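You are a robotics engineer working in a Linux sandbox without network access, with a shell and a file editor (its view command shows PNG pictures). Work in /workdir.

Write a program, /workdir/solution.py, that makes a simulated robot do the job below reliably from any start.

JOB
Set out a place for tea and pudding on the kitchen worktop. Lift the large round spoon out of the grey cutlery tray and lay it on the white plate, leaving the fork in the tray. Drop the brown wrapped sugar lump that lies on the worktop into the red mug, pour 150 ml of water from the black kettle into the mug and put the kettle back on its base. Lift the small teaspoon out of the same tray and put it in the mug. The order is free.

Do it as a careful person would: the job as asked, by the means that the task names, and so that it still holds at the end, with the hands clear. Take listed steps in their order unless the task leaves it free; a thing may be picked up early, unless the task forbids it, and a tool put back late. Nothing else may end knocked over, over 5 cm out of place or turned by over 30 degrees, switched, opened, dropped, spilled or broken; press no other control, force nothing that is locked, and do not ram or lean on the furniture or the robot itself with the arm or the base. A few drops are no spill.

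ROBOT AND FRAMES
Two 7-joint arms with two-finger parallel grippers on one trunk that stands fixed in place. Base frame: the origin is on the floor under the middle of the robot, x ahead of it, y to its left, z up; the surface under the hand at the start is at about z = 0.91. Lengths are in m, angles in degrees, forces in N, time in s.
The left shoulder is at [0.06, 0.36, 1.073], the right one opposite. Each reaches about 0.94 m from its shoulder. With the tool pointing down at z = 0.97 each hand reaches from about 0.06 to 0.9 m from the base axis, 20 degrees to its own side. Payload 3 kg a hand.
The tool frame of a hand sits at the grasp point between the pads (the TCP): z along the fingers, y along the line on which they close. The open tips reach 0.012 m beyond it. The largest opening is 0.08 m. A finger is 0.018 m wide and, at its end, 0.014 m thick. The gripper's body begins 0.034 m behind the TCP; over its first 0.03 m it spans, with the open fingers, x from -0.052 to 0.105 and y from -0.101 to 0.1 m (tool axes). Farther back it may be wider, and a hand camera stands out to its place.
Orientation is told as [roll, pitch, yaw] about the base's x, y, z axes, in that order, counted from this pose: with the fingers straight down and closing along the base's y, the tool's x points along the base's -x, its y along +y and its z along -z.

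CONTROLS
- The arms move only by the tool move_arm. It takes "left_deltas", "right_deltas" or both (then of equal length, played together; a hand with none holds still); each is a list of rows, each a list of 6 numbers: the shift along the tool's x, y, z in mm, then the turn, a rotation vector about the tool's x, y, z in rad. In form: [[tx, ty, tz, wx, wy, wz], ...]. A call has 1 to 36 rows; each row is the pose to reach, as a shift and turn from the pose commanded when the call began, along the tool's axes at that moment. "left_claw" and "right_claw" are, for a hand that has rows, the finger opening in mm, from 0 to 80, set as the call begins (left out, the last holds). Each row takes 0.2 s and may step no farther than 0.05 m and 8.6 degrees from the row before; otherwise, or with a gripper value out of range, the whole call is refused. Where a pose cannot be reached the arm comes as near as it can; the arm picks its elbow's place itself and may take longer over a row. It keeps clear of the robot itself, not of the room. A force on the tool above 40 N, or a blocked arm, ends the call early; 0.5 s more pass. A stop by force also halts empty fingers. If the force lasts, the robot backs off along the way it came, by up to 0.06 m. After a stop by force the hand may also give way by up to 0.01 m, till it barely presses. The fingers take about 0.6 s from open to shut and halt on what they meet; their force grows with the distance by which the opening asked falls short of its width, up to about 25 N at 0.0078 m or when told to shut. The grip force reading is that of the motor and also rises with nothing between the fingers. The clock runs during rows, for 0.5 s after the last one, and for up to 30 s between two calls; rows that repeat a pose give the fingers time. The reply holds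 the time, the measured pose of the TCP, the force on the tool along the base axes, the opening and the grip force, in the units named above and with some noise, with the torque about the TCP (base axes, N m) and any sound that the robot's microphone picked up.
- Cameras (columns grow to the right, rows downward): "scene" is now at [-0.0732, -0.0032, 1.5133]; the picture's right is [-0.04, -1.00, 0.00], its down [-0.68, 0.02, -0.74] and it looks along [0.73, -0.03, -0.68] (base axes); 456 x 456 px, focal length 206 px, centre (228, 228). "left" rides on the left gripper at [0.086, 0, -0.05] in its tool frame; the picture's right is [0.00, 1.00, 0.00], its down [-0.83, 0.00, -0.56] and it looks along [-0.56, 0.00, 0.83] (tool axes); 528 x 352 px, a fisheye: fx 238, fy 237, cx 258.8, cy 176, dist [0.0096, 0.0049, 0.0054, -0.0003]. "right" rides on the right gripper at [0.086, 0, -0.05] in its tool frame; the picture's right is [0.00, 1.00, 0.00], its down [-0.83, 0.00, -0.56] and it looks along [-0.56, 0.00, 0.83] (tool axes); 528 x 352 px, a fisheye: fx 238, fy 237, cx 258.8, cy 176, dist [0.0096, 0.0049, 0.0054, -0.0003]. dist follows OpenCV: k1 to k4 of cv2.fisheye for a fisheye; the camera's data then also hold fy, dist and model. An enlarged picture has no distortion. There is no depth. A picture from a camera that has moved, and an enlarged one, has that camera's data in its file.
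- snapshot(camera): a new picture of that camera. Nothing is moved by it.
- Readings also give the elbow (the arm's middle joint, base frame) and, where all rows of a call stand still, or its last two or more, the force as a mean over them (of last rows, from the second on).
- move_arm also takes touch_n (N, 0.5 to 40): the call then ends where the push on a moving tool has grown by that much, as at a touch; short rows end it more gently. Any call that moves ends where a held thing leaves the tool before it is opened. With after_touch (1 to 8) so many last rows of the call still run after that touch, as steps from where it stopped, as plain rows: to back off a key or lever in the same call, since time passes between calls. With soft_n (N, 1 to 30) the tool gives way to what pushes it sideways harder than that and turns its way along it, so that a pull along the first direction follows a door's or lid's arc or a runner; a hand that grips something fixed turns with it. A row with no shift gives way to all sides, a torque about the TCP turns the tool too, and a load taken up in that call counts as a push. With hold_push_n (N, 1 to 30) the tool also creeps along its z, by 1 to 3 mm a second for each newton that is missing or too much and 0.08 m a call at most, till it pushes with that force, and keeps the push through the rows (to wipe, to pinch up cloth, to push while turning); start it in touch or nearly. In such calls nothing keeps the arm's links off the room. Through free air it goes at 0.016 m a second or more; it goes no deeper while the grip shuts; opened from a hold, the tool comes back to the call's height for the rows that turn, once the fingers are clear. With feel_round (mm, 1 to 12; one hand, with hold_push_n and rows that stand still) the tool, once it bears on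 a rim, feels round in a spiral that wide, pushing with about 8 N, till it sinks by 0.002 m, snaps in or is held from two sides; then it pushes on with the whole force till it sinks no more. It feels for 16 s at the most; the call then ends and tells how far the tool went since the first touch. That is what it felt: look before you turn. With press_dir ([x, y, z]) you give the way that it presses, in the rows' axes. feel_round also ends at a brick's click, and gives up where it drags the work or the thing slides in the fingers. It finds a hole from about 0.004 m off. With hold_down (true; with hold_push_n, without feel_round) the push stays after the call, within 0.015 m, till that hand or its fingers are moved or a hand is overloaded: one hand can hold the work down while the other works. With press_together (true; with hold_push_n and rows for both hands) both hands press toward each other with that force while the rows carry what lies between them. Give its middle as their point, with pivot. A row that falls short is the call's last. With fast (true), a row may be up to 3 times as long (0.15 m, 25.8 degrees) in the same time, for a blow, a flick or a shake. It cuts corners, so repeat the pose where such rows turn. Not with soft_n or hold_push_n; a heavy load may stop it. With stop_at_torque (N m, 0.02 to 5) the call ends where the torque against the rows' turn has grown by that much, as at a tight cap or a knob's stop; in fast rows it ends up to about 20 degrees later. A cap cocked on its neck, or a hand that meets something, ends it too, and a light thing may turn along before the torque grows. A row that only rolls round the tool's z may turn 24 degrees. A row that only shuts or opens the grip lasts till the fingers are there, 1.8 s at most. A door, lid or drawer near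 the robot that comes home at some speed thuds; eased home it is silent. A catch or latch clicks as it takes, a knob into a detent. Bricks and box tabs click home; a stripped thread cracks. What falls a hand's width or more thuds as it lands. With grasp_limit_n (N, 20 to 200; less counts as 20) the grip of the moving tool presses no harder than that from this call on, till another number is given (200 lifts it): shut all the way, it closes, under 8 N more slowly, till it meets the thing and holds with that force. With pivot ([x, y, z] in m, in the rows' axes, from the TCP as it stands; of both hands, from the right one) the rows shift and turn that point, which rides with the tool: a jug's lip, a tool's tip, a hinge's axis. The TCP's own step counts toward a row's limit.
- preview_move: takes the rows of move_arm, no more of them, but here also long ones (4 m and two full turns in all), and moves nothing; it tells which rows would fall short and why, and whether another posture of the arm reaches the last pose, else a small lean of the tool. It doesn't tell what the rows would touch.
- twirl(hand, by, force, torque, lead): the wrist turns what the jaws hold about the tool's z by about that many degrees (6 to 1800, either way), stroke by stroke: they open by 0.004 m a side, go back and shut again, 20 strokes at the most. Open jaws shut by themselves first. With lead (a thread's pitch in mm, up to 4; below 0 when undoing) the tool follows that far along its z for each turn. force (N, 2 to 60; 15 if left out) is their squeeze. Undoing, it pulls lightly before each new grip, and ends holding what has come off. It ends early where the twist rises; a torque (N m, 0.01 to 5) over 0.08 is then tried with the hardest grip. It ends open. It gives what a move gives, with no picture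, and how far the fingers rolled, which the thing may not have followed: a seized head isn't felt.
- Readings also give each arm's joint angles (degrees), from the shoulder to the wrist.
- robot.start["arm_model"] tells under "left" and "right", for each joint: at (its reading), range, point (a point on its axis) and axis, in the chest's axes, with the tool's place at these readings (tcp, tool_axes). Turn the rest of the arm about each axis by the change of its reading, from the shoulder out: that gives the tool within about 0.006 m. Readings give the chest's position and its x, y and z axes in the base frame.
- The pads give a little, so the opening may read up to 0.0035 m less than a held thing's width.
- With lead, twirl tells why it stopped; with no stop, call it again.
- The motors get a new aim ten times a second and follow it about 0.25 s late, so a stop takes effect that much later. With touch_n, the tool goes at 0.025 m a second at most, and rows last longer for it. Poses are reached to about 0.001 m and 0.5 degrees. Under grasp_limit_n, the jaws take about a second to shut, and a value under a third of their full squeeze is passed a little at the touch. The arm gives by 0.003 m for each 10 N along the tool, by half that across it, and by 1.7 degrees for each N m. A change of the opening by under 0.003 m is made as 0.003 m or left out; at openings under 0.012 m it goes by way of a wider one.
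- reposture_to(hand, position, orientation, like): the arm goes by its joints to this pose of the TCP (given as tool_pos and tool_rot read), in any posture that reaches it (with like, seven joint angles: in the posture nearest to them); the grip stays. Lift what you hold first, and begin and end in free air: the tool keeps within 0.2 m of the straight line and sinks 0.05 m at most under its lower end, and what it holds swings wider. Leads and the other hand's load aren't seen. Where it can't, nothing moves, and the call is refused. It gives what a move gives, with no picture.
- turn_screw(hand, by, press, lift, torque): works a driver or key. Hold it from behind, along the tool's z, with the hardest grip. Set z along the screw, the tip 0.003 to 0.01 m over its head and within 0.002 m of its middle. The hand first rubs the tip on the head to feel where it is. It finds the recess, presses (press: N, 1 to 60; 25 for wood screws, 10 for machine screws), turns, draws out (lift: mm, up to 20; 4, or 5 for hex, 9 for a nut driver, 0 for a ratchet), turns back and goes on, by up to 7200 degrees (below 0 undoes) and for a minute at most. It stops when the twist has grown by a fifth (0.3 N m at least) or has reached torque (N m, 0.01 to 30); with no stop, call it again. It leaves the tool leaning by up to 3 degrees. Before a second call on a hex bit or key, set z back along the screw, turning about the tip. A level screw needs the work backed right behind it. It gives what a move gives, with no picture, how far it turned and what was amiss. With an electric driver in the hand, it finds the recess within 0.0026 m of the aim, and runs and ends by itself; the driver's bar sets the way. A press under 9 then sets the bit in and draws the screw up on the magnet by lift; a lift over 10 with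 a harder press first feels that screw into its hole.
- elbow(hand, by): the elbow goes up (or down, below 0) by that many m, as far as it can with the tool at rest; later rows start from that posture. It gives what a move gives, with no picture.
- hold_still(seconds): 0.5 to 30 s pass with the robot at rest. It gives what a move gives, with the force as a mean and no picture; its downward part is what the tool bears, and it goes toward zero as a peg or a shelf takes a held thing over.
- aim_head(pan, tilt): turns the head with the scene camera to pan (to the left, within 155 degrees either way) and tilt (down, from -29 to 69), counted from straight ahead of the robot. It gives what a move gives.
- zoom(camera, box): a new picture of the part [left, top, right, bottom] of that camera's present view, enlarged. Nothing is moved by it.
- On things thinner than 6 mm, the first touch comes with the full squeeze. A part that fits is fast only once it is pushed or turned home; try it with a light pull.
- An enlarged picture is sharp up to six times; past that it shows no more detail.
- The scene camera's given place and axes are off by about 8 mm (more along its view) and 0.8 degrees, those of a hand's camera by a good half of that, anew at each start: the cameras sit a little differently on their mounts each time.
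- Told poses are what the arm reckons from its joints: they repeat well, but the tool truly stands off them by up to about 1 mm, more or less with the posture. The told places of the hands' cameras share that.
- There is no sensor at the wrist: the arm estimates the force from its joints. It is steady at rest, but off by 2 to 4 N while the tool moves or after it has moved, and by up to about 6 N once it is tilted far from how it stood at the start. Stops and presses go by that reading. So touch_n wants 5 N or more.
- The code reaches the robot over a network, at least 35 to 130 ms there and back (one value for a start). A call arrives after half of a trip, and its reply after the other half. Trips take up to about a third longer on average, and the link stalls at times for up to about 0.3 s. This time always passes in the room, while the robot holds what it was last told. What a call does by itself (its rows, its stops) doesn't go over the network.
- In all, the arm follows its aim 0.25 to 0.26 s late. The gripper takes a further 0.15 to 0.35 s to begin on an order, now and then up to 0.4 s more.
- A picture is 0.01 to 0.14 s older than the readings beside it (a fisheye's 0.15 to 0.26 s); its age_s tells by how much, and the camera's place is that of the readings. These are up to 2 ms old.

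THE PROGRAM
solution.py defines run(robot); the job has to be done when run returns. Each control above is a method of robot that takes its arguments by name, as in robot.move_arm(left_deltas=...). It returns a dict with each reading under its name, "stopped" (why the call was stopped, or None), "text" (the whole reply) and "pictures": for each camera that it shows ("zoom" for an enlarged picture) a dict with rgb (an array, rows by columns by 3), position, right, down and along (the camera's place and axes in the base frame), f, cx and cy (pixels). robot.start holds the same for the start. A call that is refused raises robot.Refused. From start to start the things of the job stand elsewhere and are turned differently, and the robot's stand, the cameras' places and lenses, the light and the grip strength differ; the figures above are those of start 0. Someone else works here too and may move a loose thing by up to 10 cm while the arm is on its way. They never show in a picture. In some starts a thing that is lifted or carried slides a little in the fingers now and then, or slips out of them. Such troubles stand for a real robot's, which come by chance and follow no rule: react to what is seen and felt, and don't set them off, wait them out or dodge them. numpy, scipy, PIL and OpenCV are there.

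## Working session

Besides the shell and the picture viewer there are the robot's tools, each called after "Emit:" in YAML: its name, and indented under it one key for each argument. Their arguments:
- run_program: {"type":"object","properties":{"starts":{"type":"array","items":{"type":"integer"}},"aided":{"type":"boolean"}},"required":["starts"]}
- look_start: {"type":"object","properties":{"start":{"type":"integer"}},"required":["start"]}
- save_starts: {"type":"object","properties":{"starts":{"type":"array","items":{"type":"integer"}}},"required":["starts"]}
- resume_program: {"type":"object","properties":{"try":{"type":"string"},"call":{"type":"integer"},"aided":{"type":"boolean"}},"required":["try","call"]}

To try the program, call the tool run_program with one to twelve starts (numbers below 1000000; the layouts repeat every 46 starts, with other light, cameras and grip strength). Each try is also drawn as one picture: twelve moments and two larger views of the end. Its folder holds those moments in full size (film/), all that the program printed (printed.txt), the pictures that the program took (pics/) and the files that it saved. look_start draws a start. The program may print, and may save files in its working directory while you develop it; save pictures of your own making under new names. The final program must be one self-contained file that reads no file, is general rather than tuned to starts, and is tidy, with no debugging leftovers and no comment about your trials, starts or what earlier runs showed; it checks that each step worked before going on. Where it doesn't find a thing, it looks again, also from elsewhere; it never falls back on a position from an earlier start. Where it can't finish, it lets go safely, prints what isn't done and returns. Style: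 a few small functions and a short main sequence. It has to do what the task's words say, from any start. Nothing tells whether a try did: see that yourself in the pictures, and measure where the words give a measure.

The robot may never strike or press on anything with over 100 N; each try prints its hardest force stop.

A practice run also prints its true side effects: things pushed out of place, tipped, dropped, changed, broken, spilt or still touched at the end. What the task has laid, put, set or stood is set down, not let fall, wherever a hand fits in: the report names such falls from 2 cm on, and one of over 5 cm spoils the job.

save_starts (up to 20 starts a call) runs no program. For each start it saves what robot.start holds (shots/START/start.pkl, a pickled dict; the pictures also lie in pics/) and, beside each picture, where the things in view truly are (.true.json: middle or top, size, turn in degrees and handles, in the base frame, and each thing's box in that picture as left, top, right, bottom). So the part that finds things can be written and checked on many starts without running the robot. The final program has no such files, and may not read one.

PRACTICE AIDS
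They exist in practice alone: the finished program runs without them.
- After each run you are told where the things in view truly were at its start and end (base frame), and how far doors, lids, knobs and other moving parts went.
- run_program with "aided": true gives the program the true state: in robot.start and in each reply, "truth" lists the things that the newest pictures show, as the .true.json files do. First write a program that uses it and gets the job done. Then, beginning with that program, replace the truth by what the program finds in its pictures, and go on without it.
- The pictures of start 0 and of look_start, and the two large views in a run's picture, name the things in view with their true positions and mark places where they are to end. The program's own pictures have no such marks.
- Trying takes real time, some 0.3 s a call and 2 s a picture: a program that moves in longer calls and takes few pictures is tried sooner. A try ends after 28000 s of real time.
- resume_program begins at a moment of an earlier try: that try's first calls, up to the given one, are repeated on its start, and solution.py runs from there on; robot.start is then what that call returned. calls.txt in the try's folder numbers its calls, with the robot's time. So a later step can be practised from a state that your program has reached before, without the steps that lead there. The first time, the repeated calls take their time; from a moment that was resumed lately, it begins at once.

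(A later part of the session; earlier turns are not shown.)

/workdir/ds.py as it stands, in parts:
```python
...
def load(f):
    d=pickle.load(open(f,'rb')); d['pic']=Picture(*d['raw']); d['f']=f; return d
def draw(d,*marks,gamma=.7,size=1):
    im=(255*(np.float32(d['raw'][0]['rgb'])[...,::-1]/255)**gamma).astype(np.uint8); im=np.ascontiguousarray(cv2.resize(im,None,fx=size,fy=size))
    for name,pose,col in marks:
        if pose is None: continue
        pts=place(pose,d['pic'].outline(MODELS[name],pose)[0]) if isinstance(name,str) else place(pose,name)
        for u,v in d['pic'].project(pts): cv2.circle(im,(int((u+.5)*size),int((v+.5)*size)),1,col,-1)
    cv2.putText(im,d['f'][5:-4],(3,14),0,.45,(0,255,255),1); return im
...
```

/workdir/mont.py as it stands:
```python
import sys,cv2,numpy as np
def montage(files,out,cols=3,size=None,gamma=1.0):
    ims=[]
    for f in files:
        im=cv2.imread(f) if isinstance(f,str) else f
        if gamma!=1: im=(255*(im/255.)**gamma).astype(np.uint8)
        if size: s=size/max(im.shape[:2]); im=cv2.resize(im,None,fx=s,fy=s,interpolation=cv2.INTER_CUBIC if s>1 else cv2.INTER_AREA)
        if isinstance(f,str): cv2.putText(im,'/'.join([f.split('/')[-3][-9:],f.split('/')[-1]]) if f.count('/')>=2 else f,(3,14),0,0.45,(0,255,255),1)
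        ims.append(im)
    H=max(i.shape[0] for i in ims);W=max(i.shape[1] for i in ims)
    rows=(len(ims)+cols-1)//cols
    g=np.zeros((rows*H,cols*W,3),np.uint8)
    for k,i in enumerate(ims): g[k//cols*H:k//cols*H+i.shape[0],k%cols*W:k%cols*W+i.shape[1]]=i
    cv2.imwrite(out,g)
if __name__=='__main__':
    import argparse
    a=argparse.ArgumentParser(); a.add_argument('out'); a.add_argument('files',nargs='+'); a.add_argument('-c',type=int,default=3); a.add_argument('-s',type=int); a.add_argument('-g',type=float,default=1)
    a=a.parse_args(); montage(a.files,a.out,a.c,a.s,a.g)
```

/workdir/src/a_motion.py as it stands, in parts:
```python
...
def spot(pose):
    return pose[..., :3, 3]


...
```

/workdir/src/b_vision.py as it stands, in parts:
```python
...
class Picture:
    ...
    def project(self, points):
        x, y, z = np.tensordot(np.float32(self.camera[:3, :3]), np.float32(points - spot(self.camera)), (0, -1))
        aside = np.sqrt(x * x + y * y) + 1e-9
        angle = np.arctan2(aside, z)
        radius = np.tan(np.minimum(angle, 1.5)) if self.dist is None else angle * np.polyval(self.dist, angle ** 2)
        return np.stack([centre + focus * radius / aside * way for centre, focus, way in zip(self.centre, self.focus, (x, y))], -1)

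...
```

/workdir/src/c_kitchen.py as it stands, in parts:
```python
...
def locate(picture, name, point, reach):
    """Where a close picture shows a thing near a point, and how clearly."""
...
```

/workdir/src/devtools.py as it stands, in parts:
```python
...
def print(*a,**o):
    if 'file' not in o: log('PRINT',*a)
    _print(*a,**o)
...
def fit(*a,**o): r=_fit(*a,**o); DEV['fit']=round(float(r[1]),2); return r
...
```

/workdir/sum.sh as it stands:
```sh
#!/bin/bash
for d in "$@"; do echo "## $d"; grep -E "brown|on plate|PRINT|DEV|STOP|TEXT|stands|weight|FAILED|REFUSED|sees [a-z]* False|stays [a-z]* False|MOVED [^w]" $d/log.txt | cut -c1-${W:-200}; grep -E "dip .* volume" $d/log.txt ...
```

```bash
cd /workdir; W=150 ./sum.sh runs/042*; grep -n -E "sugar" runs/042_start25/log.txt | cut -c1-220 | head -30
```

```text
## runs/042_start12
[58 114 195] DEVIATES move_arm right from [ -30.    10.5   29.8  113.1 -111.1  -17.4 -139.3] want [ -21.9   10.2   64.8  113.4  -59.3   91.9 -107.7] g
[110 214 292] weight 0.8 -10.9
[204 360 904] stands [-1.   0.1 -1. ] [-0.3 -0.6  0. ]
[253 459 1035] brown 0.281
[285 531 1143] DEVIATES move_arm right from [ 54.1  25.   12.9 109.2 -42.6  43.6 -84.3] want [  39.7  -54.9  -20.7  160.4  -13.7   64.2 -202.7] got [ 
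[290 547 1162] MOVED teaspoon [0.36, -0.248, 0.981] [0.353, -0.26, 0.976] 53.0 57.0 tool at 0.049
[360 660 1296] on plate 0.858 0.008
75.5/3.5:0 79.0/3.5:0 82.5/3.5:0 86.0/3.5:0 89.5/3.5:2 93.0/3.5:64 92.2/1.0:88 93.8/2.0:122 93.2/0.6:141 92.6/-0.6:150 
## runs/042_start25
[85 162 209] REFUSED reposture_to it found no way there; nothing moved {'hand': 'right', 'position': [0.3716530801936197, -0.22727906392188357, 1.5723
[103 196 243] REFUSED reposture_to it found no way there; nothing moved {'hand': 'right', 'position': [0.44127258701222105, -0.12224785571202257, 1.67
[118 220 267] weight -3.6 -16.5
[210 371 942] stands [-0.7 -1.3  0.5] [-0.1 -0.4  0.5]
[244 427 1008] stays sugar False 0.0 0.11
[244 427 1008] PRINT the sugar has been moved
[249 435 1016] brown 0.011
[268 463 1047] stays sugar False 0.04 0.06
[268 463 1047] PRINT the sugar has been moved
[274 473 1060] brown 0.012
[295 505 1095] stays sugar False 0.01 0.14
[295 505 1095] PRINT the sugar has been moved
[300 513 1104] brown 0.019
[319 541 1136] stays sugar False 0.0 0.12
[319 541 1136] PRINT the sugar has been moved
[324 549 1145] brown 0.012
[347 583 1182] stays sugar False 0.04 0.1
[347 583 1182] PRINT the sugar has been moved
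[352 590 1190] brown 0.024
[352 590 1190] === FAILED drop_sugar real 224s
[352 590 1190] PRINT not done: drop sugar
[382 648 1256] MOVED teaspoon [0.524, -0.048, 0.982] [0.519, -0.06, 0.974] 65.0 65.0 tool at 0.056
[414 703 1317] MOVED teaspoon [0.748, -0.245, 0.974] [0.752, -0.244, 0.973] 68.0 73.0 tool at 0.051
[454 776 1388] on plate 0.827 0.021
75.5/3.5:0 79.0/3.5:0 82.5/3.5:0 86.0/3.5:0 89.5/3.5:8 92.2/6.0:49 92.7/5.4:81 93.8/5.7:120 93.0/3.9:139 92.5/2.8:147 
## runs/042_start27
[96 191 269] weight -0.2 -10.4
[198 367 935] stands [ 0.5 -0.2  1.3] [ 0.   0.1 -0.2]
[237 435 1019] brown 0.22
[269 501 1113] MOVED teaspoon [0.39, -0.176, 0.984] [0.385, -0.183, 0.971] 49.0 43.0 tool at 0.056
[337 617 1268] on plate 0.805 0.004
75.5/3.5:0 79.0/3.5:0 82.5/3.5:0 86.0/3.5:0 89.5/3.5:0 93.0/3.5:15 95.2/5.3:51 96.1/5.2:85 97.1/5.4:117 97.0/4.4:135 96.6/3.6:149 
## runs/042_start30
[117 221 273] weight -0.8 -14.1
[209 374 945] stands [-0.5  0.5  0.6] [ 0.  -0.2 -0.1]
[259 459 1046] brown 0.239
[287 518 1129] MOVED teaspoon [0.526, -0.039, 0.983] [0.522, -0.048, 0.971] 73.0 69.0 tool at 0.06
[324 581 1217] MOVED mug [0.492, -0.233, 0.961] [0.491, -0.228, 0.956] 139.0 139.0 tool at 0.067
[324 581 1217] MOVED teaspoon [0.5, -0.26, 0.975] [0.501, -0.25, 0.971] 93.0 85.0 tool at 0.052
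[329 592 1229] DEVIATES reposture_to right from [-27.4 -45.3 -15.7  85.9 -35.9 157.  -70.7] want [  -6.4  -27.1   29.    87.7  -47.1  144.4 -115.5] go
[366 658 1299] on plate 0.866 0.022
75.5/3.5:0 79.0/3.5:0 82.5/3.5:0 86.0/3.5:0 89.5/3.5:13 91.8/5.5:49 92.7/5.4:83 93.7/5.5:115 93.7/4.7:141 92.6/2.8:149 
## runs/042_start36
[62 130 211] DEVIATES move_arm right from [-47.8  33.6  52.7  98.1  14.   19.1 -95.1] want [ 81.8  38.4 -78.5 107.2 -14.4  50.2  42.9] got [ 78.9  32.
[100 206 289] weight -0.7 -12.7
[192 360 938] stands [-1.9 -0.1 -0.5] [-0.2 -0.7  0.1]
[232 441 1048] brown 0.253
[258 494 1121] MOVED teaspoon [0.474, -0.405, 0.986] [0.453, -0.401, 0.971] -9.0 -12.0 tool at 0.067
[329 631 1294] on plate 0.741 0.007
75.5/3.5:0 79.0/3.5:0 82.5/3.5:0 86.0/3.5:0 89.5/3.5:2 93.0/3.5:45 93.4/2.8:73 94.7/3.4:111 94.6/2.3:132 94.4/1.5:149 
## runs/042_start40
[98 190 263] weight 1.8 -9.9
[198 363 920] stands [-2.1 -1.3  1. ] [ 0.1 -0.8 -0.1]
[227 408 974] stays sugar False 0.13 0.31
[227 408 974] PRINT the sugar has been moved
[234 418 984] brown 0.031
[254 445 1014] stays sugar False 0.07 0.14
[254 445 1014] PRINT the sugar has been moved
[260 455 1024] brown 0.021
[279 482 1055] stays sugar False 0.08 0.18
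[279 482 1055] PRINT the sugar has been moved
[285 491 1064] brown 0.025
[305 520 1099] stays sugar False 0.12 0.15
[305 520 1099] PRINT the sugar has been moved
[311 530 1109] brown 0.022
[340 578 1163] brown 0.284
[372 659 1273] MOVED teaspoon [0.401, -0.198, 0.982] [0.397, -0.192, 0.973] -53.0 -53.0 tool at 0.048
[402 708 1330] MOVED teaspoon [0.478, -0.192, 0.973] [0.479, -0.198, 0.971] -52.0 -48.0 tool at 0.044
[443 782 1406] on plate 0.751 0.013
75.5/3.5:0 79.0/3.5:0 82.5/3.5:0 86.0/3.5:0 89.5/3.5:0 93.0/3.5:17 95.1/5.1:56 95.7/4.7:85 97.1/5.4:117 97.0/4.4:137 96.4/3.3:149 
2:[18 19 26] survey [0.91, 0.7, 0.61, 0.85] plate [-3.3 -8.  -0. ] tray [ -5.4 -10.5  -0. ] sugar [ 6.6 -4.7 -0. ] mug [ 2.1  1.2 -0. ] kettle [6.5 5.3 0. ]
21:[100 187 234] survey [0.91, 0.7, 0.6, 0.88] plate [-3.3 -8.  -0. ] tray [ -5.4 -10.5  -0. ] sugar [ 6.6 -4.7 -0. ] mug [0.5 1.2 0. ] kettle [ 0.  -0.7  0. ]
75:[230 406 983] survey [0.91, 0.7, 0.6, 0.87] plate [-3.3 -8.  -0. ] tray [ -5.4 -10.5  -0. ] sugar [ 6.6 -4.7 -0. ] mug [0.5 1.2 0. ] kettle [0.3 0.9 0. ]
76:[236 416 993] sees sugar True [0.8] err [ 0.1 -2.   0. ] rot [  0.    0.  179.3]
77:[236 416 997] choose handle the sugar right [1.38, 1.4] [-6.11, -2.22, -0.0, 129.52, -3.1, -0.03, -0.02, 0.04] 4s
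78:[241 424 1005] stays sugar True 0.29 0.29
79:[244 427 1008] stays sugar False 0.0 0.11
80:[244 427 1008] PRINT the sugar has been moved
83:[256 443 1026] survey [0.91, 0.7, 0.6, 0.87] plate [-3.3 -8.  -0. ] tray [ -5.4 -10.5  -0. ] sugar [ 0.1 -2.   0. ] mug [0.2 0.9 0. ] kettle [0.3 0.9 0. ]
84:[263 454 1036] sees sugar True [0.76] err [-0.3 -1.9  0. ] rot [ 0.   0.  -0.7]
85:[263 454 1039] choose handle the sugar right [1.37, 1.41] [168.19, 4.92, -0.0, 134.44, -12.24, -0.02, 0.0, 0.02] 3s
86:[268 463 1047] stays sugar False 0.04 0.06
87:[268 463 1047] PRINT the sugar has been moved
90:[282 486 1074] survey [0.91, 0.7, 0.6, 0.87] plate [-3.3 -8.  -0. ] tray [ -5.4 -10.5  -0. ] sugar [-0.3 -1.9  0. ] mug [-0.3  1.2  0. ] kettle [0.3 0.9 0. ]
91:[286 493 1081] sees sugar True [0.77] err [ 1.6 -0.9  0. ] rot [ 0.   0.  -0.1]
92:[286 493 1083] choose handle the sugar left [1.41, 1.37] [170.74, 3.16, 0.0, 169.7, -4.68, -0.03, -0.01, 0.03] 2s
93:[292 502 1092] stays sugar True 0.21 0.21
94:[295 505 1095] stays sugar False 0.01 0.14
95:[295 505 1095] PRINT the sugar has been moved
98:[305 519 1111] survey [0.91, 0.7, 0.6, 0.87] plate [-3.3 -8.  -0. ] tray [ -5.4 -10.5  -0. ] sugar [ 1.6 -0.9  0. ] mug [0.3 0.7 0. ] kettle [0.3 0.9 0. ]
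99:[310 528 1121] sees sugar True [0.77] err [ 0.2 -1.5  0. ] rot [  0.    0.  179.1]
100:[310 528 1124] choose handle the sugar right [1.36, 1.39] [-5.97, -1.13, 0.0, 63.85, -2.25, 0.01, -0.0, 0.02] 3s
101:[316 538 1133] stays sugar True 0.25 0.25
102:[319 541 1136] stays sugar False 0.0 0.12
103:[319 541 1136] PRINT the sugar has been moved
106:[333 563 1162] survey [0.91, 0.7, 0.6, 0.87] plate [-3.3 -8.  -0. ] tray [ -5.4 -10.5  -0. ] sugar [ 0.2 -1.5  0. ] mug [-0.8  0.7  0. ] kettle [0.3 0.9 0. ]
107:[338 570 1169] sees sugar True [0.78] err [ 1.6 -0.7  0. ] rot [  0.    0.  179.4]
108:[338 570 1171] choose handle the sugar left [1.39, 1.38] [-3.37, -2.01, -0.0, -45.59, -3.55, -0.01, 0.0, 0.01] 2s
109:[344 580 1179] stays sugar True 0.33 0.33
110:[347 583 1182] stays sugar False 0.04 0.1
```

```bash
cd /workdir; cat ds.py; ls runs/042_start25/*.pkl | sed 's/.*\///' | tr '\n' ' '
```

```text
import glob,pickle,sys,time,numpy as np,cv2
from mont import montage
for f in ('a_motion','b_vision','c_kitchen','d_job','e_kettle'): exec(open(f'src/{f}.py').read())
np.set_printoptions(suppress=True,precision=1,linewidth=220)
def load(f):
    d=pickle.load(open(f,'rb')); d['pic']=Picture(*d['raw']); d['f']=f; return d
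def draw(d,*marks,gamma=.7,size=1):
    im=(255*(np.float32(d['raw'][0]['rgb'])[...,::-1]/255)**gamma).astype(np.uint8); im=np.ascontiguousarray(cv2.resize(im,None,fx=size,fy=size))
    for name,pose,col in marks:
        if pose is None: continue
        pts=place(pose,d['pic'].outline(MODELS[name],pose)[0]) if isinstance(name,str) else place(pose,name)
        for u,v in d['pic'].project(pts): cv2.circle(im,(int((u+.5)*size),int((v+.5)*size)),1,col,-1)
    cv2.putText(im,d['f'][5:-4],(3,14),0,.45,(0,255,255),1); return im
def err(a,b):
    d=inv(b)@a; return spot(d)*1000,np.degrees(rotvec(np.eye(4),d))
d002_get_ready.pkl d004_get_ready.pkl d006_get_ready.pkl d018_survey.pkl d026_view.pkl d031_take.pkl d034_take.pkl d039_bring.pkl d046_view.pkl d049_view.pkl d053_view.pkl d080_view.pkl d091_view.pkl d100_survey.pkl d115_seize_kettle.pkl d118_near_base.pkl d122_gauge.pkl d125_gauge.pkl d130_gauge.pkl d133_gauge.pkl d138_gauge.pkl d141_gauge.pkl d146_gauge.pkl d149_gauge.pkl d154_gauge.pkl d157_gauge.pkl d162_gauge.pkl d165_gauge.pkl d170_gauge.pkl d173_gauge.pkl d178_gauge.pkl d181_gauge.pkl d186_gauge.pkl d189_gauge.pkl d194_gauge.pkl d197_gauge.pkl d203_near_base.pkl d206_near_base.pkl d210_near_base.pkl d217_view.pkl d222_view.pkl d230_survey.pkl d236_view.pkl d241_take.pkl d244_take.pkl d249_view.pkl d256_survey.pkl d263_view.pkl d268_take.pkl d274_view.pkl d282_survey.pkl d286_view.pkl d292_take.pkl d295_take.pkl d300_view.pkl d305_survey.pkl d310_view.pkl d316_take.pkl d319_take.pkl d324_view.pkl d333_survey.pkl d338_view.pkl d344_take.pkl d347_take.pkl d352_view.pkl d358_survey.pkl d362_view.pkl d370_take.pkl d373_take.pkl d379_bring.pkl d387_view.pkl d392_survey.pkl d398_view.pkl d403_take.pkl d406_take.pkl d411_bring.pkl d418_view.pkl d427_survey.pkl d432_view.pkl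 d437_take.pkl d440_take.pkl d446_bring.pkl d454_view.pkl 
```

```bash
cd /workdir; cat mont.py; cat > i1.py <<'EOF'
from ds import *
ims=[]
for f in ['042_start25/d236_view','042_start25/d241_take','042_start25/d244_take','042_start40/d224_take','042_start40/d227_take','042_start40/d251_take']:
    try: d=load('runs/'+f+'.pkl')
    except FileNotFoundError: print(f); continue
    ims.append(draw(d,('sugar',d['poses']['sugar'],(0,255,0)),gamma=1))
    b=d['pic'].features['brown']; ims.append(cv2.cvtColor(np.uint8(b*127),cv2.COLOR_GRAY2BGR))
    u,v=d['pic'].project(spot(d['poses']['sugar'])[None]+(0,0,.012))[0].astype(int); print(f,d['raw'][0]['rgb'][v-3:v+4,u-3:u+4].mean((0,1)),np.median(d['raw'][0]['rgb'],(0,1)))
cv2.imwrite('mine/i1.png',np.vstack([np.hstack(ims[i:i+4]) for i in range(0,len(ims)//4*4,4)]))
EOF
ls runs/042_start40/*take.pkl | head -12; python3 i1.py
```

```text
import sys,cv2,numpy as np
def montage(files,out,cols=3,size=None,gamma=1.0):
    ims=[]
    for f in files:
        im=cv2.imread(f) if isinstance(f,str) else f
        if gamma!=1: im=(255*(im/255.)**gamma).astype(np.uint8)
        if size: s=size/max(im.shape[:2]); im=cv2.resize(im,None,fx=s,fy=s,interpolation=cv2.INTER_CUBIC if s>1 else cv2.INTER_AREA)
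        if isinstance(f,str): cv2.putText(im,'/'.join([f.split('/')[-3][-9:],f.split('/')[-1]]) if f.count('/')>=2 else f,(3,14),0,0.45,(0,255,255),1)
        ims.append(im)
    H=max(i.shape[0] for i in ims);W=max(i.shape[1] for i in ims)
    rows=(len(ims)+cols-1)//cols
    g=np.zeros((rows*H,cols*W,3),np.uint8)
    for k,i in enumerate(ims): g[k//cols*H:k//cols*H+i.shape[0],k%cols*W:k%cols*W+i.shape[1]]=i
    cv2.imwrite(out,g)
if __name__=='__main__':
    import argparse
    a=argparse.ArgumentParser(); a.add_argument('out'); a.add_argument('files',nargs='+'); a.add_argument('-c',type=int,default=3); a.add_argument('-s',type=int); a.add_argument('-g',type=float,default=1)
    a=a.parse_args(); montage(a.files,a.out,a.c,a.s,a.g)
runs/042_start40/d025_take.pkl
runs/042_start40/d028_take.pkl
runs/042_start40/d227_take.pkl
runs/042_start40/d251_take.pkl
runs/042_start40/d254_take.pkl
runs/042_start40/d276_take.pkl
runs/042_start40/d279_take.pkl
runs/042_start40/d302_take.pkl
runs/042_start40/d305_take.pkl
runs/042_start40/d326_take.pkl
runs/042_start40/d329_take.pkl
runs/042_start40/d360_take.pkl
042_start25/d236_view [89.  73.4 57.6] [35. 35. 31.]
042_start25/d241_take [217.9 212.8 206.4] [50. 50. 45.]
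042_start25/d244_take [254.7 254.7 254.8] [58. 58. 52.]
042_start40/d224_take
042_start40/d227_take [217.4 222.7 221.2] [51. 51. 46.]
042_start40/d251_take [199.4 194.2 185.8] [54. 53. 49.]
```

View /workdir/mine/i1.png

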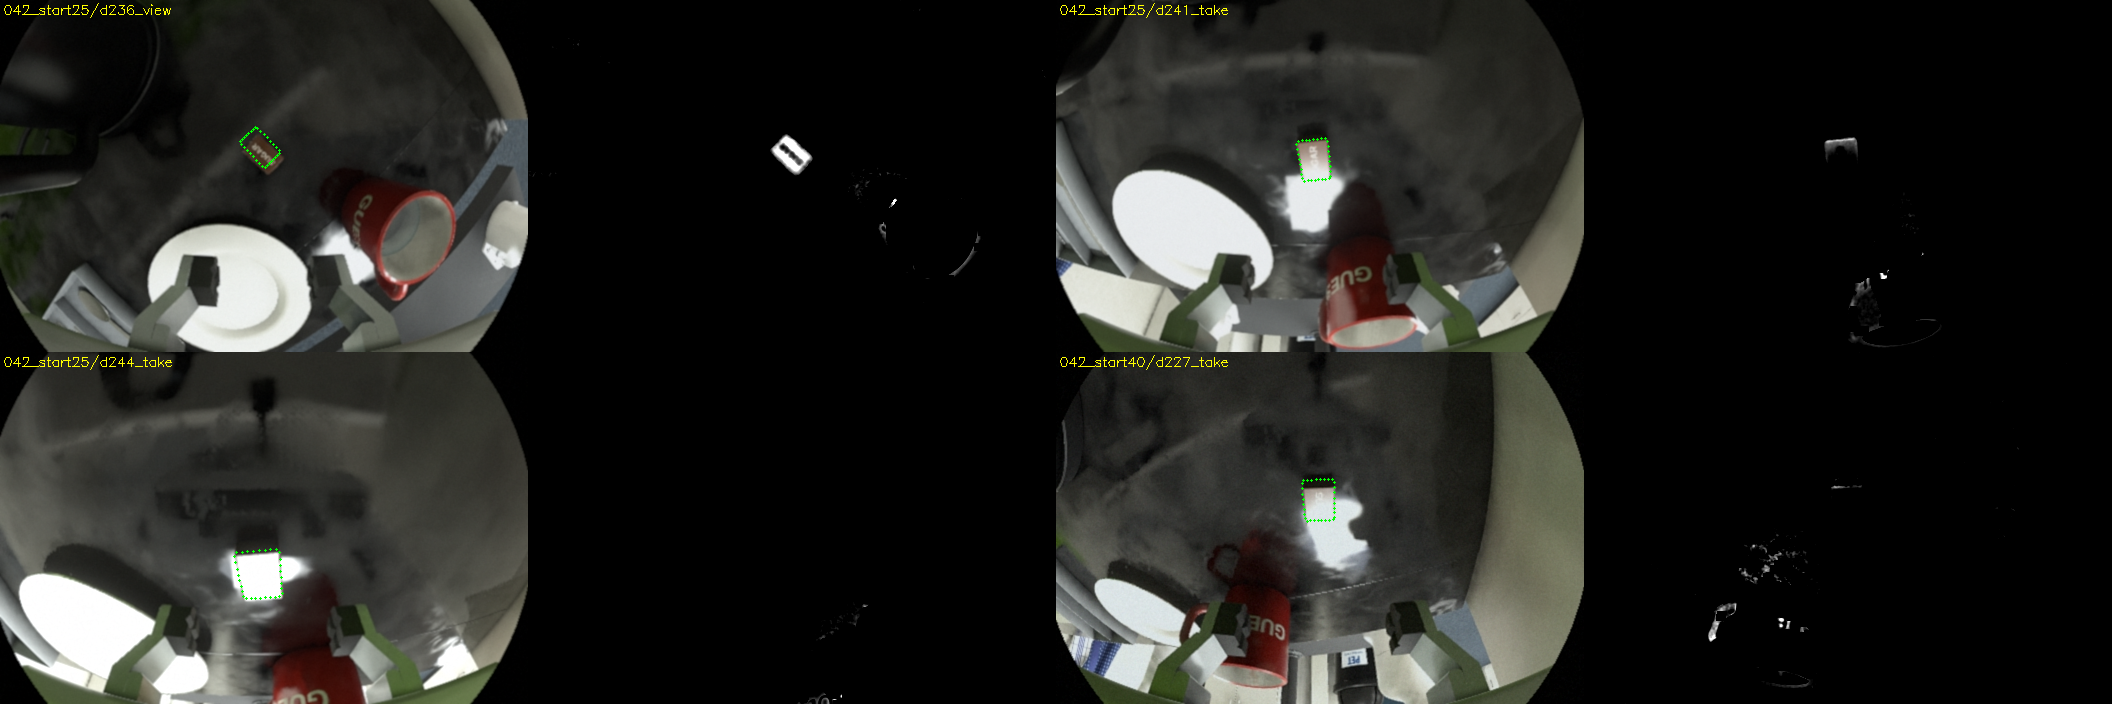

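```bash
cd /workdir; for n in sugar mug spoon teaspoon plate; do echo "== $n"; grep -H "stays $n " runs/03[3-9]*/log.txt runs/04*/log.txt | sed 's/runs.//; s/.log.txt:\[/ /; s/_start/s/' | awk '{ if ($8<0.42 || $7=="False") printf "%s@%s:%s/%s%s ", $1,$2,$8,$9,($7=="False"?"F":""); n++ } END {print "of",n}'; done; grep -H "MOVED" runs/03[3-9]*/log.txt runs/04*/log.txt | grep -v teaspoon | cut -c1-170
```

```text
== sugar
034s5@191:0.23/0.28 034s5@194:0.36/0.36 042s25@241:0.29/0.29 042s25@244:0.0/0.11F 042s25@268:0.04/0.06F 042s25@292:0.21/0.21 042s25@295:0.01/0.14F 042s25@316:0.25/0.25 042s25@319:0.0/0.12F 042s25@344:0.33/0.33 042s25@347:0.04/0.1F 042s40@227:0.13/0.31F 042s40@251:0.26/0.26 042s40@254:0.07/0.14F 042s40@276:0.19/0.25 042s40@279:0.08/0.18F 042s40@302:0.18/0.27 042s40@305:0.12/0.15F of 58
== mug
034s2@29:0.11/0.32 034s2@139:0.38/0.38 036s9@119:0.4/0.4 037s13@108:0.41/0.41 037s21@27:0.09/0.68F 037s21@131:0.38/0.38 038s31@107:0.11/0.34F 038s6@95:0.38/0.38 038s6@288:0.29/0.29 039s31@31:0.06/0.4F 039s45@31:0.33/0.33 039s45@34:0.16/0.18 039s45@57:0.23/0.23 039s45@60:0.14/0.19F 039s45@80:0.21/0.21 039s45@83:0.13/0.16F 039s45@107:0.23/0.23 039s45@110:0.15/0.18 039s45@345:0.21/0.21 040s17@29:0.33/0.33 040s17@117:0.41/0.41 040s3@115:0.37/0.37 040s3@308:0.35/0.35 040s3@311:0.23/0.23 040s31@106:0.38/0.38 042s12@115:0.36/0.36 042s30@35:0.19/0.22 042s30@316:0.32/0.32 042s36@29:0.4/0.4 of 334
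== spoon
of 44
== teaspoon
of 46
== plate
034s2@398:0.41/0.44 of 22
runs/034_start2/log.txt:[27 49 58] MOVED mug [0.678, -0.339, 0.956] [0.616, -0.311, 0.956] 142.0 143.0 tool at 0.107
runs/034_start2/log.txt:[251 560 895] MOVED wrapped sugar lump [0.544, -0.203, 1.013] [0.555, -0.21, 0.952] -106.0 -103.0 tool at 0.069
runs/034_start2/log.txt:[252 561 898] MOVED wrapped sugar lump [0.555, -0.21, 0.952] [0.56, -0.21, 0.957] -103.0 -109.0 tool at 0.164
runs/034_start2/log.txt:[329 686 1033] MOVED wrapped sugar lump [0.56, -0.203, 0.951] [0.56, -0.192, 0.948] -108.0 179.0 tool at 0.08
runs/034_start2/log.txt:[330 688 1037] MOVED wrapped sugar lump [0.56, -0.192, 0.948] [0.55, -0.188, 0.954] 179.0 162.0 tool at 0.161
runs/034_start5/log.txt:[201 457 816] MOVED wrapped sugar lump [0.456, -0.47, 1.012] [0.443, -0.465, 0.951] 89.0 87.0 tool at 0.07
runs/034_start5/log.txt:[202 459 818] MOVED wrapped sugar lump [0.443, -0.465, 0.951] [0.44, -0.465, 0.955] 87.0 85.0 tool at 0.166
runs/034_start5/log.txt:[235 524 889] MOVED wrapped sugar lump [0.439, -0.465, 0.955] [0.44, -0.464, 0.95] 84.0 79.0 tool at 0.089
runs/036_start4/log.txt:[225 461 798] MOVED wrapped sugar lump [0.633, -0.446, 0.916] [0.437, -0.204, 1.072] 39.0 85.0 tool at 0.008
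runs/036_start4/log.txt:[228 468 803] MOVED wrapped sugar lump [0.437, -0.204, 1.072] [0.437, -0.204, 1.013] 85.0 85.0 tool at 0.008
runs/036_start4/log.txt:[229 470 804] MOVED wrapped sugar lump [0.437, -0.204, 1.013] [0.42, -0.205, 0.948] 85.0 86.0 tool at 0.075
runs/036_start4/log.txt:[259 524 866] MOVED wrapped sugar lump [0.42, -0.205, 0.948] [0.422, -0.207, 0.934] 86.0 96.0 tool at 0.11
runs/036_start9/log.txt:[244 500 878] MOVED wrapped sugar lump [0.392, -0.371, 1.013] [0.384, -0.379, 0.948] 128.0 145.0 tool at 0.073
runs/036_start9/log.txt:[245 501 881] MOVED wrapped sugar lump [0.384, -0.379, 0.948] [0.381, -0.385, 0.952] 145.0 144.0 tool at 0.167
runs/037_start13/log.txt:[310 652 1080] MOVED wrapped sugar lump [0.446, -0.491, 0.916] [0.431, -0.341, 1.073] 130.0 149.0 tool at 0.008
runs/037_start13/log.txt:[313 657 1085] MOVED wrapped sugar lump [0.431, -0.341, 1.073] [0.426, -0.348, 1.014] 149.0 149.0 tool at 0.008
runs/037_start13/log.txt:[314 659 1087] MOVED wrapped sugar lump [0.426, -0.348, 1.014] [0.425, -0.358, 0.949] 149.0 142.0 tool at 0.073
runs/037_start13/log.txt:[315 661 1089] MOVED wrapped sugar lump [0.425, -0.358, 0.949] [0.422, -0.358, 0.952] 142.0 144.0 tool at 0.169
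runs/037_start21/log.txt:[25 36 53] MOVED mug [0.373, -0.226, 0.956] [0.353, -0.274, 0.956] -176.0 -171.0 tool at 0.117
runs/037_start21/log.txt:[263 521 912] MOVED wrapped sugar lump [0.39, -0.178, 1.011] [0.401, -0.165, 0.954] -25.0 -36.0 tool at 0.068
runs/037_start31/log.txt:[105 213 258] MOVED wrapped sugar lump [0.349, -0.39, 1.011] [0.349, -0.39, 0.922] -25.0 -25.0 tool at 0.098
runs/037_start42/log.txt:[36 57 70] MOVED side plate [0.452, -0.156, 0.921] [0.519, -0.19, 0.921] 146.0 146.0 tool at 0.211
runs/037_start42/log.txt:[223 451 858] MOVED wrapped sugar lump [0.366, -0.303, 1.014] [0.375, -0.322, 0.949] -165.0 -160.0 tool at 0.075
runs/038_start1/log.txt:[233 399 1048] MOVED wrapped sugar lump [0.387, -0.214, 1.012] [0.381, -0.225, 0.952] 162.0 -172.0 tool at 0.069
runs/038_start1/log.txt:[266 453 1119] MOVED wrapped sugar lump [0.382, -0.226, 0.953] [0.381, -0.224, 0.938] -173.0 -174.0 tool at 0.107
runs/038_start1/log.txt:[268 462 1127] MOVED wrapped sugar lump [0.379, -0.212, 0.949] [0.372, -0.208, 0.938] -150.0 -103.0 tool at 0.097
runs/038_start1/log.txt:[269 463 1130] MOVED wrapped sugar lump [0.372, -0.208, 0.938] [0.372, -0.207, 0.95] -103.0 -116.0 tool at 0.173
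runs/038_start31/log.txt:[41 74 100] MOVED mug [0.353, -0.384, 0.957] [0.349, -0.385, 0.956] 18.0 18.0 tool at 0.06
runs/038_start31/log.txt:[61 102 135] MOVED mug [0.349, -0.385, 0.956] [0.347, -0.463, 0.956] 18.0 19.0 tool at 0.208
runs/038_start31/log.txt:[413 948 1356] MOVED wrapped sugar lump [0.543, -0.412, 0.916] [0.546, -0.409, 0.916] 16.0 18.0 tool at 0.008
runs/038_start31/log.txt:[414 949 1361] MOVED wrapped sugar lump [0.546, -0.409, 0.916] [0.332, -0.464, 1.073] 18.0 113.0 tool at 0.007
runs/038_start31/log.txt:[417 956 1365] MOVED wrapped sugar lump [0.332, -0.464, 1.072] [0.319, -0.468, 1.013] 112.0 113.0 tool at 0.008
runs/038_start31/log.txt:[418 959 1366] MOVED wrapped sugar lump [0.319, -0.468, 1.013] [0.318, -0.469, 0.922] 113.0 113.0 tool at 0.098
runs/038_start6/log.txt:[231 390 1014] MOVED wrapped sugar lump [0.628, 0.248, 1.012] [0.614, 0.245, 0.95] 119.0 141.0 tool at 0.072
runs/038_start6/log.txt:[232 392 1018] MOVED wrapped sugar lump [0.614, 0.245, 0.95] [0.614, 0.242, 0.954] 141.0 137.0 tool at 0.167
runs/038_start6/log.txt:[296 500 1154] MOVED wrapped sugar lump [0.691, 0.102, 0.955] [0.695, 0.098, 0.954] 128.0 146.0 tool at 0.066
runs/039_start31/log.txt:[29 51 58] MOVED mug [0.487, -0.553, 0.956] [0.544, -0.55, 0.956] 21.0 19.0 tool at 0.115
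runs/039_start31/log.txt:[374 712 5497] MOVED wrapped sugar lump [0.543, -0.412, 0.916] [0.544, -0.416, 0.916] 16.0 16.0 tool at 0.008
runs/039_start31/log.txt:[403 756 5984] MOVED wrapped sugar lump [0.545, -0.415, 0.916] [0.364, -0.388, 1.069] 18.0 70.0 tool at 0.01
runs/039_start31/log.txt:[406 762 6024] MOVED wrapped sugar lump [0.364, -0.388, 1.069] [0.358, -0.385, 1.01] 70.0 71.0 tool at 0.011
runs/039_start31/log.txt:[407 764 6035] MOVED wrapped sugar lump [0.358, -0.385, 1.01] [0.359, -0.386, 0.922] 71.0 71.0 tool at 0.098
runs/040_start12/log.txt:[295 580 1011] MOVED side plate [0.311, -0.089, 0.921] [0.332, -0.034, 0.921] -8.0 -7.0 tool at 0.333
runs/040_start17/log.txt:[37 56 58] MOVED mug [0.419, -0.341, 0.958] [0.423, -0.345, 0.956] 176.0 177.0 tool at 0.069
runs/040_start17/log.txt:[237 468 802] MOVED wrapped sugar lump [0.631, -0.492, 0.916] [0.444, -0.353, 1.072] -132.0 -133.0 tool at 0.007
runs/040_start17/log.txt:[240 474 806] MOVED wrapped sugar lump [0.445, -0.353, 1.072] [0.443, -0.35, 1.013] -133.0 -133.0 tool at 0.007
runs/040_start17/log.txt:[241 477 808] MOVED wrapped sugar lump [0.443, -0.35, 1.013] [0.451, -0.356, 0.947] -133.0 -143.0 tool at 0.074
runs/040_start17/log.txt:[242 478 810] MOVED wrapped sugar lump [0.451, -0.356, 0.947] [0.453, -0.36, 0.952] -143.0 -140.0 tool at 0.169
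runs/040_start17/log.txt:[274 540 878] MOVED wrapped sugar lump [0.453, -0.36, 0.952] [0.451, -0.359, 0.939] -140.0 -160.0 tool at 0.106
runs/040_start17/log.txt:[276 549 885] MOVED wrapped sugar lump [0.434, -0.358, 0.95] [0.428, -0.353, 0.943] -121.0 -15.0 tool at 0.089
runs/040_start17/log.txt:[277 550 887] MOVED wrapped sugar lump [0.428, -0.353, 0.943] [0.427, -0.348, 0.952] -15.0 -62.0 tool at 0.163
runs/040_start3/log.txt:[247 449 758] MOVED wrapped sugar lump [0.544, -0.008, 1.005] [0.552, 0.009, 0.948] -41.0 -28.0 tool at 0.075
runs/040_start3/log.txt:[248 451 761] MOVED wrapped sugar lump [0.552, 0.009, 0.948] [0.552, 0.009, 0.952] -28.0 -27.0 tool at 0.169
runs/040_start3/log.txt:[280 509 830] MOVED wrapped sugar lump [0.552, 0.009, 0.952] [0.552, 0.008, 0.923] -27.0 -28.0 tool at 0.12
runs/040_start3/log.txt:[319 579 919] MOVED mug [0.685, -0.237, 0.958] [0.681, -0.231, 0.956] -108.0 -110.0 tool at 0.068
runs/040_start31/log.txt:[231 475 868] MOVED wrapped sugar lump [0.546, -0.411, 0.916] [0.366, -0.375, 1.071] 20.0 -22.0 tool at 0.007
runs/040_start31/log.txt:[234 480 872] MOVED wrapped sugar lump [0.366, -0.375, 1.071] [0.36, -0.389, 1.014] -22.0 -22.0 tool at 0.007
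runs/040_start31/log.txt:[235 482 873] MOVED wrapped sugar lump [0.36, -0.389, 1.014] [0.366, -0.373, 0.952] -22.0 -15.0 tool at 0.069
runs/040_start31/log.txt:[275 582 999] MOVED wrapped sugar lump [0.366, -0.373, 0.952] [0.368, -0.37, 0.942] -15.0 -62.0 tool at 0.103
runs/042_start12/log.txt:[249 453 1027] MOVED wrapped sugar lump [0.368, -0.252, 1.013] [0.375, -0.247, 0.952] -72.0 -50.0 tool at 0.068
runs/042_start12/log.txt:[288 539 1155] MOVED wrapped sugar lump [0.376, -0.246, 0.953] [0.385, -0.238, 0.933] -50.0 -65.0 tool at 0.101
runs/042_start27/log.txt:[233 427 1010] MOVED wrapped sugar lump [0.389, -0.176, 1.014] [0.384, -0.156, 0.948] 0.0 16.0 tool at 0.075
runs/042_start27/log.txt:[267 492 1103] MOVED wrapped sugar lump [0.384, -0.157, 0.948] [0.381, -0.157, 0.93] 16.0 32.0 tool at 0.114
runs/042_start27/log.txt:[269 501 1113] MOVED wrapped sugar lump [0.374, -0.174, 0.948] [0.374, -0.18, 0.941] 29.0 15.0 tool at 0.087
runs/042_start30/log.txt:[255 452 1037] MOVED wrapped sugar lump [0.525, -0.042, 1.013] [0.516, -0.028, 0.948] 14.0 32.0 tool at 0.074
runs/042_start30/log.txt:[285 509 1121] MOVED wrapped sugar lump [0.516, -0.026, 0.951] [0.516, -0.032, 0.928] 35.0 67.0 tool at 0.115
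runs/042_start30/log.txt:[287 518 1129] MOVED wrapped sugar lump [0.517, -0.049, 0.949] [0.528, -0.055, 0.949] 59.0 8.0 tool at 0.082
runs/042_start30/log.txt:[324 581 1217] MOVED mug [0.492, -0.233, 0.961] [0.491, -0.228, 0.956] 139.0 139.0 tool at 0.067
runs/042_start36/log.txt:[228 434 1041] MOVED wrapped sugar lump [0.458, -0.402, 1.007] [0.46, -0.388, 0.952] 14.0 30.0 tool at 0.069
runs/042_start36/log.txt:[258 494 1121] MOVED wrapped sugar lump [0.459, -0.387, 0.952] [0.455, -0.385, 0.952] 32.0 24.0 tool at 0.087
runs/042_start40/log.txt:[336 570 1155] MOVED wrapped sugar lump [0.399, -0.201, 1.014] [0.399, -0.217, 0.952] -176.0 172.0 tool at 0.07
runs/042_start40/log.txt:[370 651 1267] MOVED wrapped sugar lump [0.399, -0.217, 0.952] [0.393, -0.221, 0.935] 172.0 157.0 tool at 0.1
runs/042_start40/log.txt:[372 659 1273] MOVED wrapped sugar lump [0.391, -0.209, 0.946] [0.385, -0.197, 0.944] -148.0 -90.0 tool at 0.078
runs/042_start40/log.txt:[373 660 1276] MOVED wrapped sugar lump [0.385, -0.197, 0.944] [0.392, -0.192, 0.951] -90.0 -144.0 tool at 0.162
```

```bash
cd /workdir; cat > i2.py <<'EOF'
from ds import *
ims=[]
for f in ['039_start45/d031_take','039_start45/d034_take','042_start30/d035_take','040_start3/d311_take','039_start31/d031_take','034_start2/d029_take','038_start31/d107_gauge','038_start6/d288_take']:
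    try: d=load('runs/'+f+'.pkl')
    except FileNotFoundError: print(f); continue
    ims.append(draw(d,('mug',d['poses']['mug'],(0,255,0)),('mug body',d['poses']['mug'],(255,255,0)),gamma=.8))
    p=d['pic']; m=d['poses']['mug']
    print(f,'rim',[round(float(locate(p,'mug',spot(m),r)[1]),2) for r in (.009,.12)],'body',[round(float(fit([p],'mug body',m,(r,r),depth=.005)[1]),2) for r in (.005,.12)])
while len(ims)%4: ims.append(0*ims[0])
cv2.imwrite('mine/i1.png',np.vstack([np.hstack(ims[i:i+4]) for i in range(0,len(ims),4)]))
EOF
python3 i2.py
```

```text
039_start45/d031_take rim [0.33, 0.33] body [0.57, 0.57]
039_start45/d034_take rim [0.16, 0.18] body [0.46, 0.46]
042_start30/d035_take rim [0.19, 0.22] body [0.54, 0.54]
040_start3/d311_take rim [0.23, 0.23] body [0.58, 0.58]
039_start31/d031_take rim [0.06, 0.4] body [0.0, 0.19]
034_start2/d029_take rim [0.11, 0.32] body [0.08, 0.49]
038_start31/d107_gauge rim [0.11, 0.34] body [0.0, 0.34]
038_start6/d288_take rim [0.29, 0.29] body [0.51, 0.51]
```

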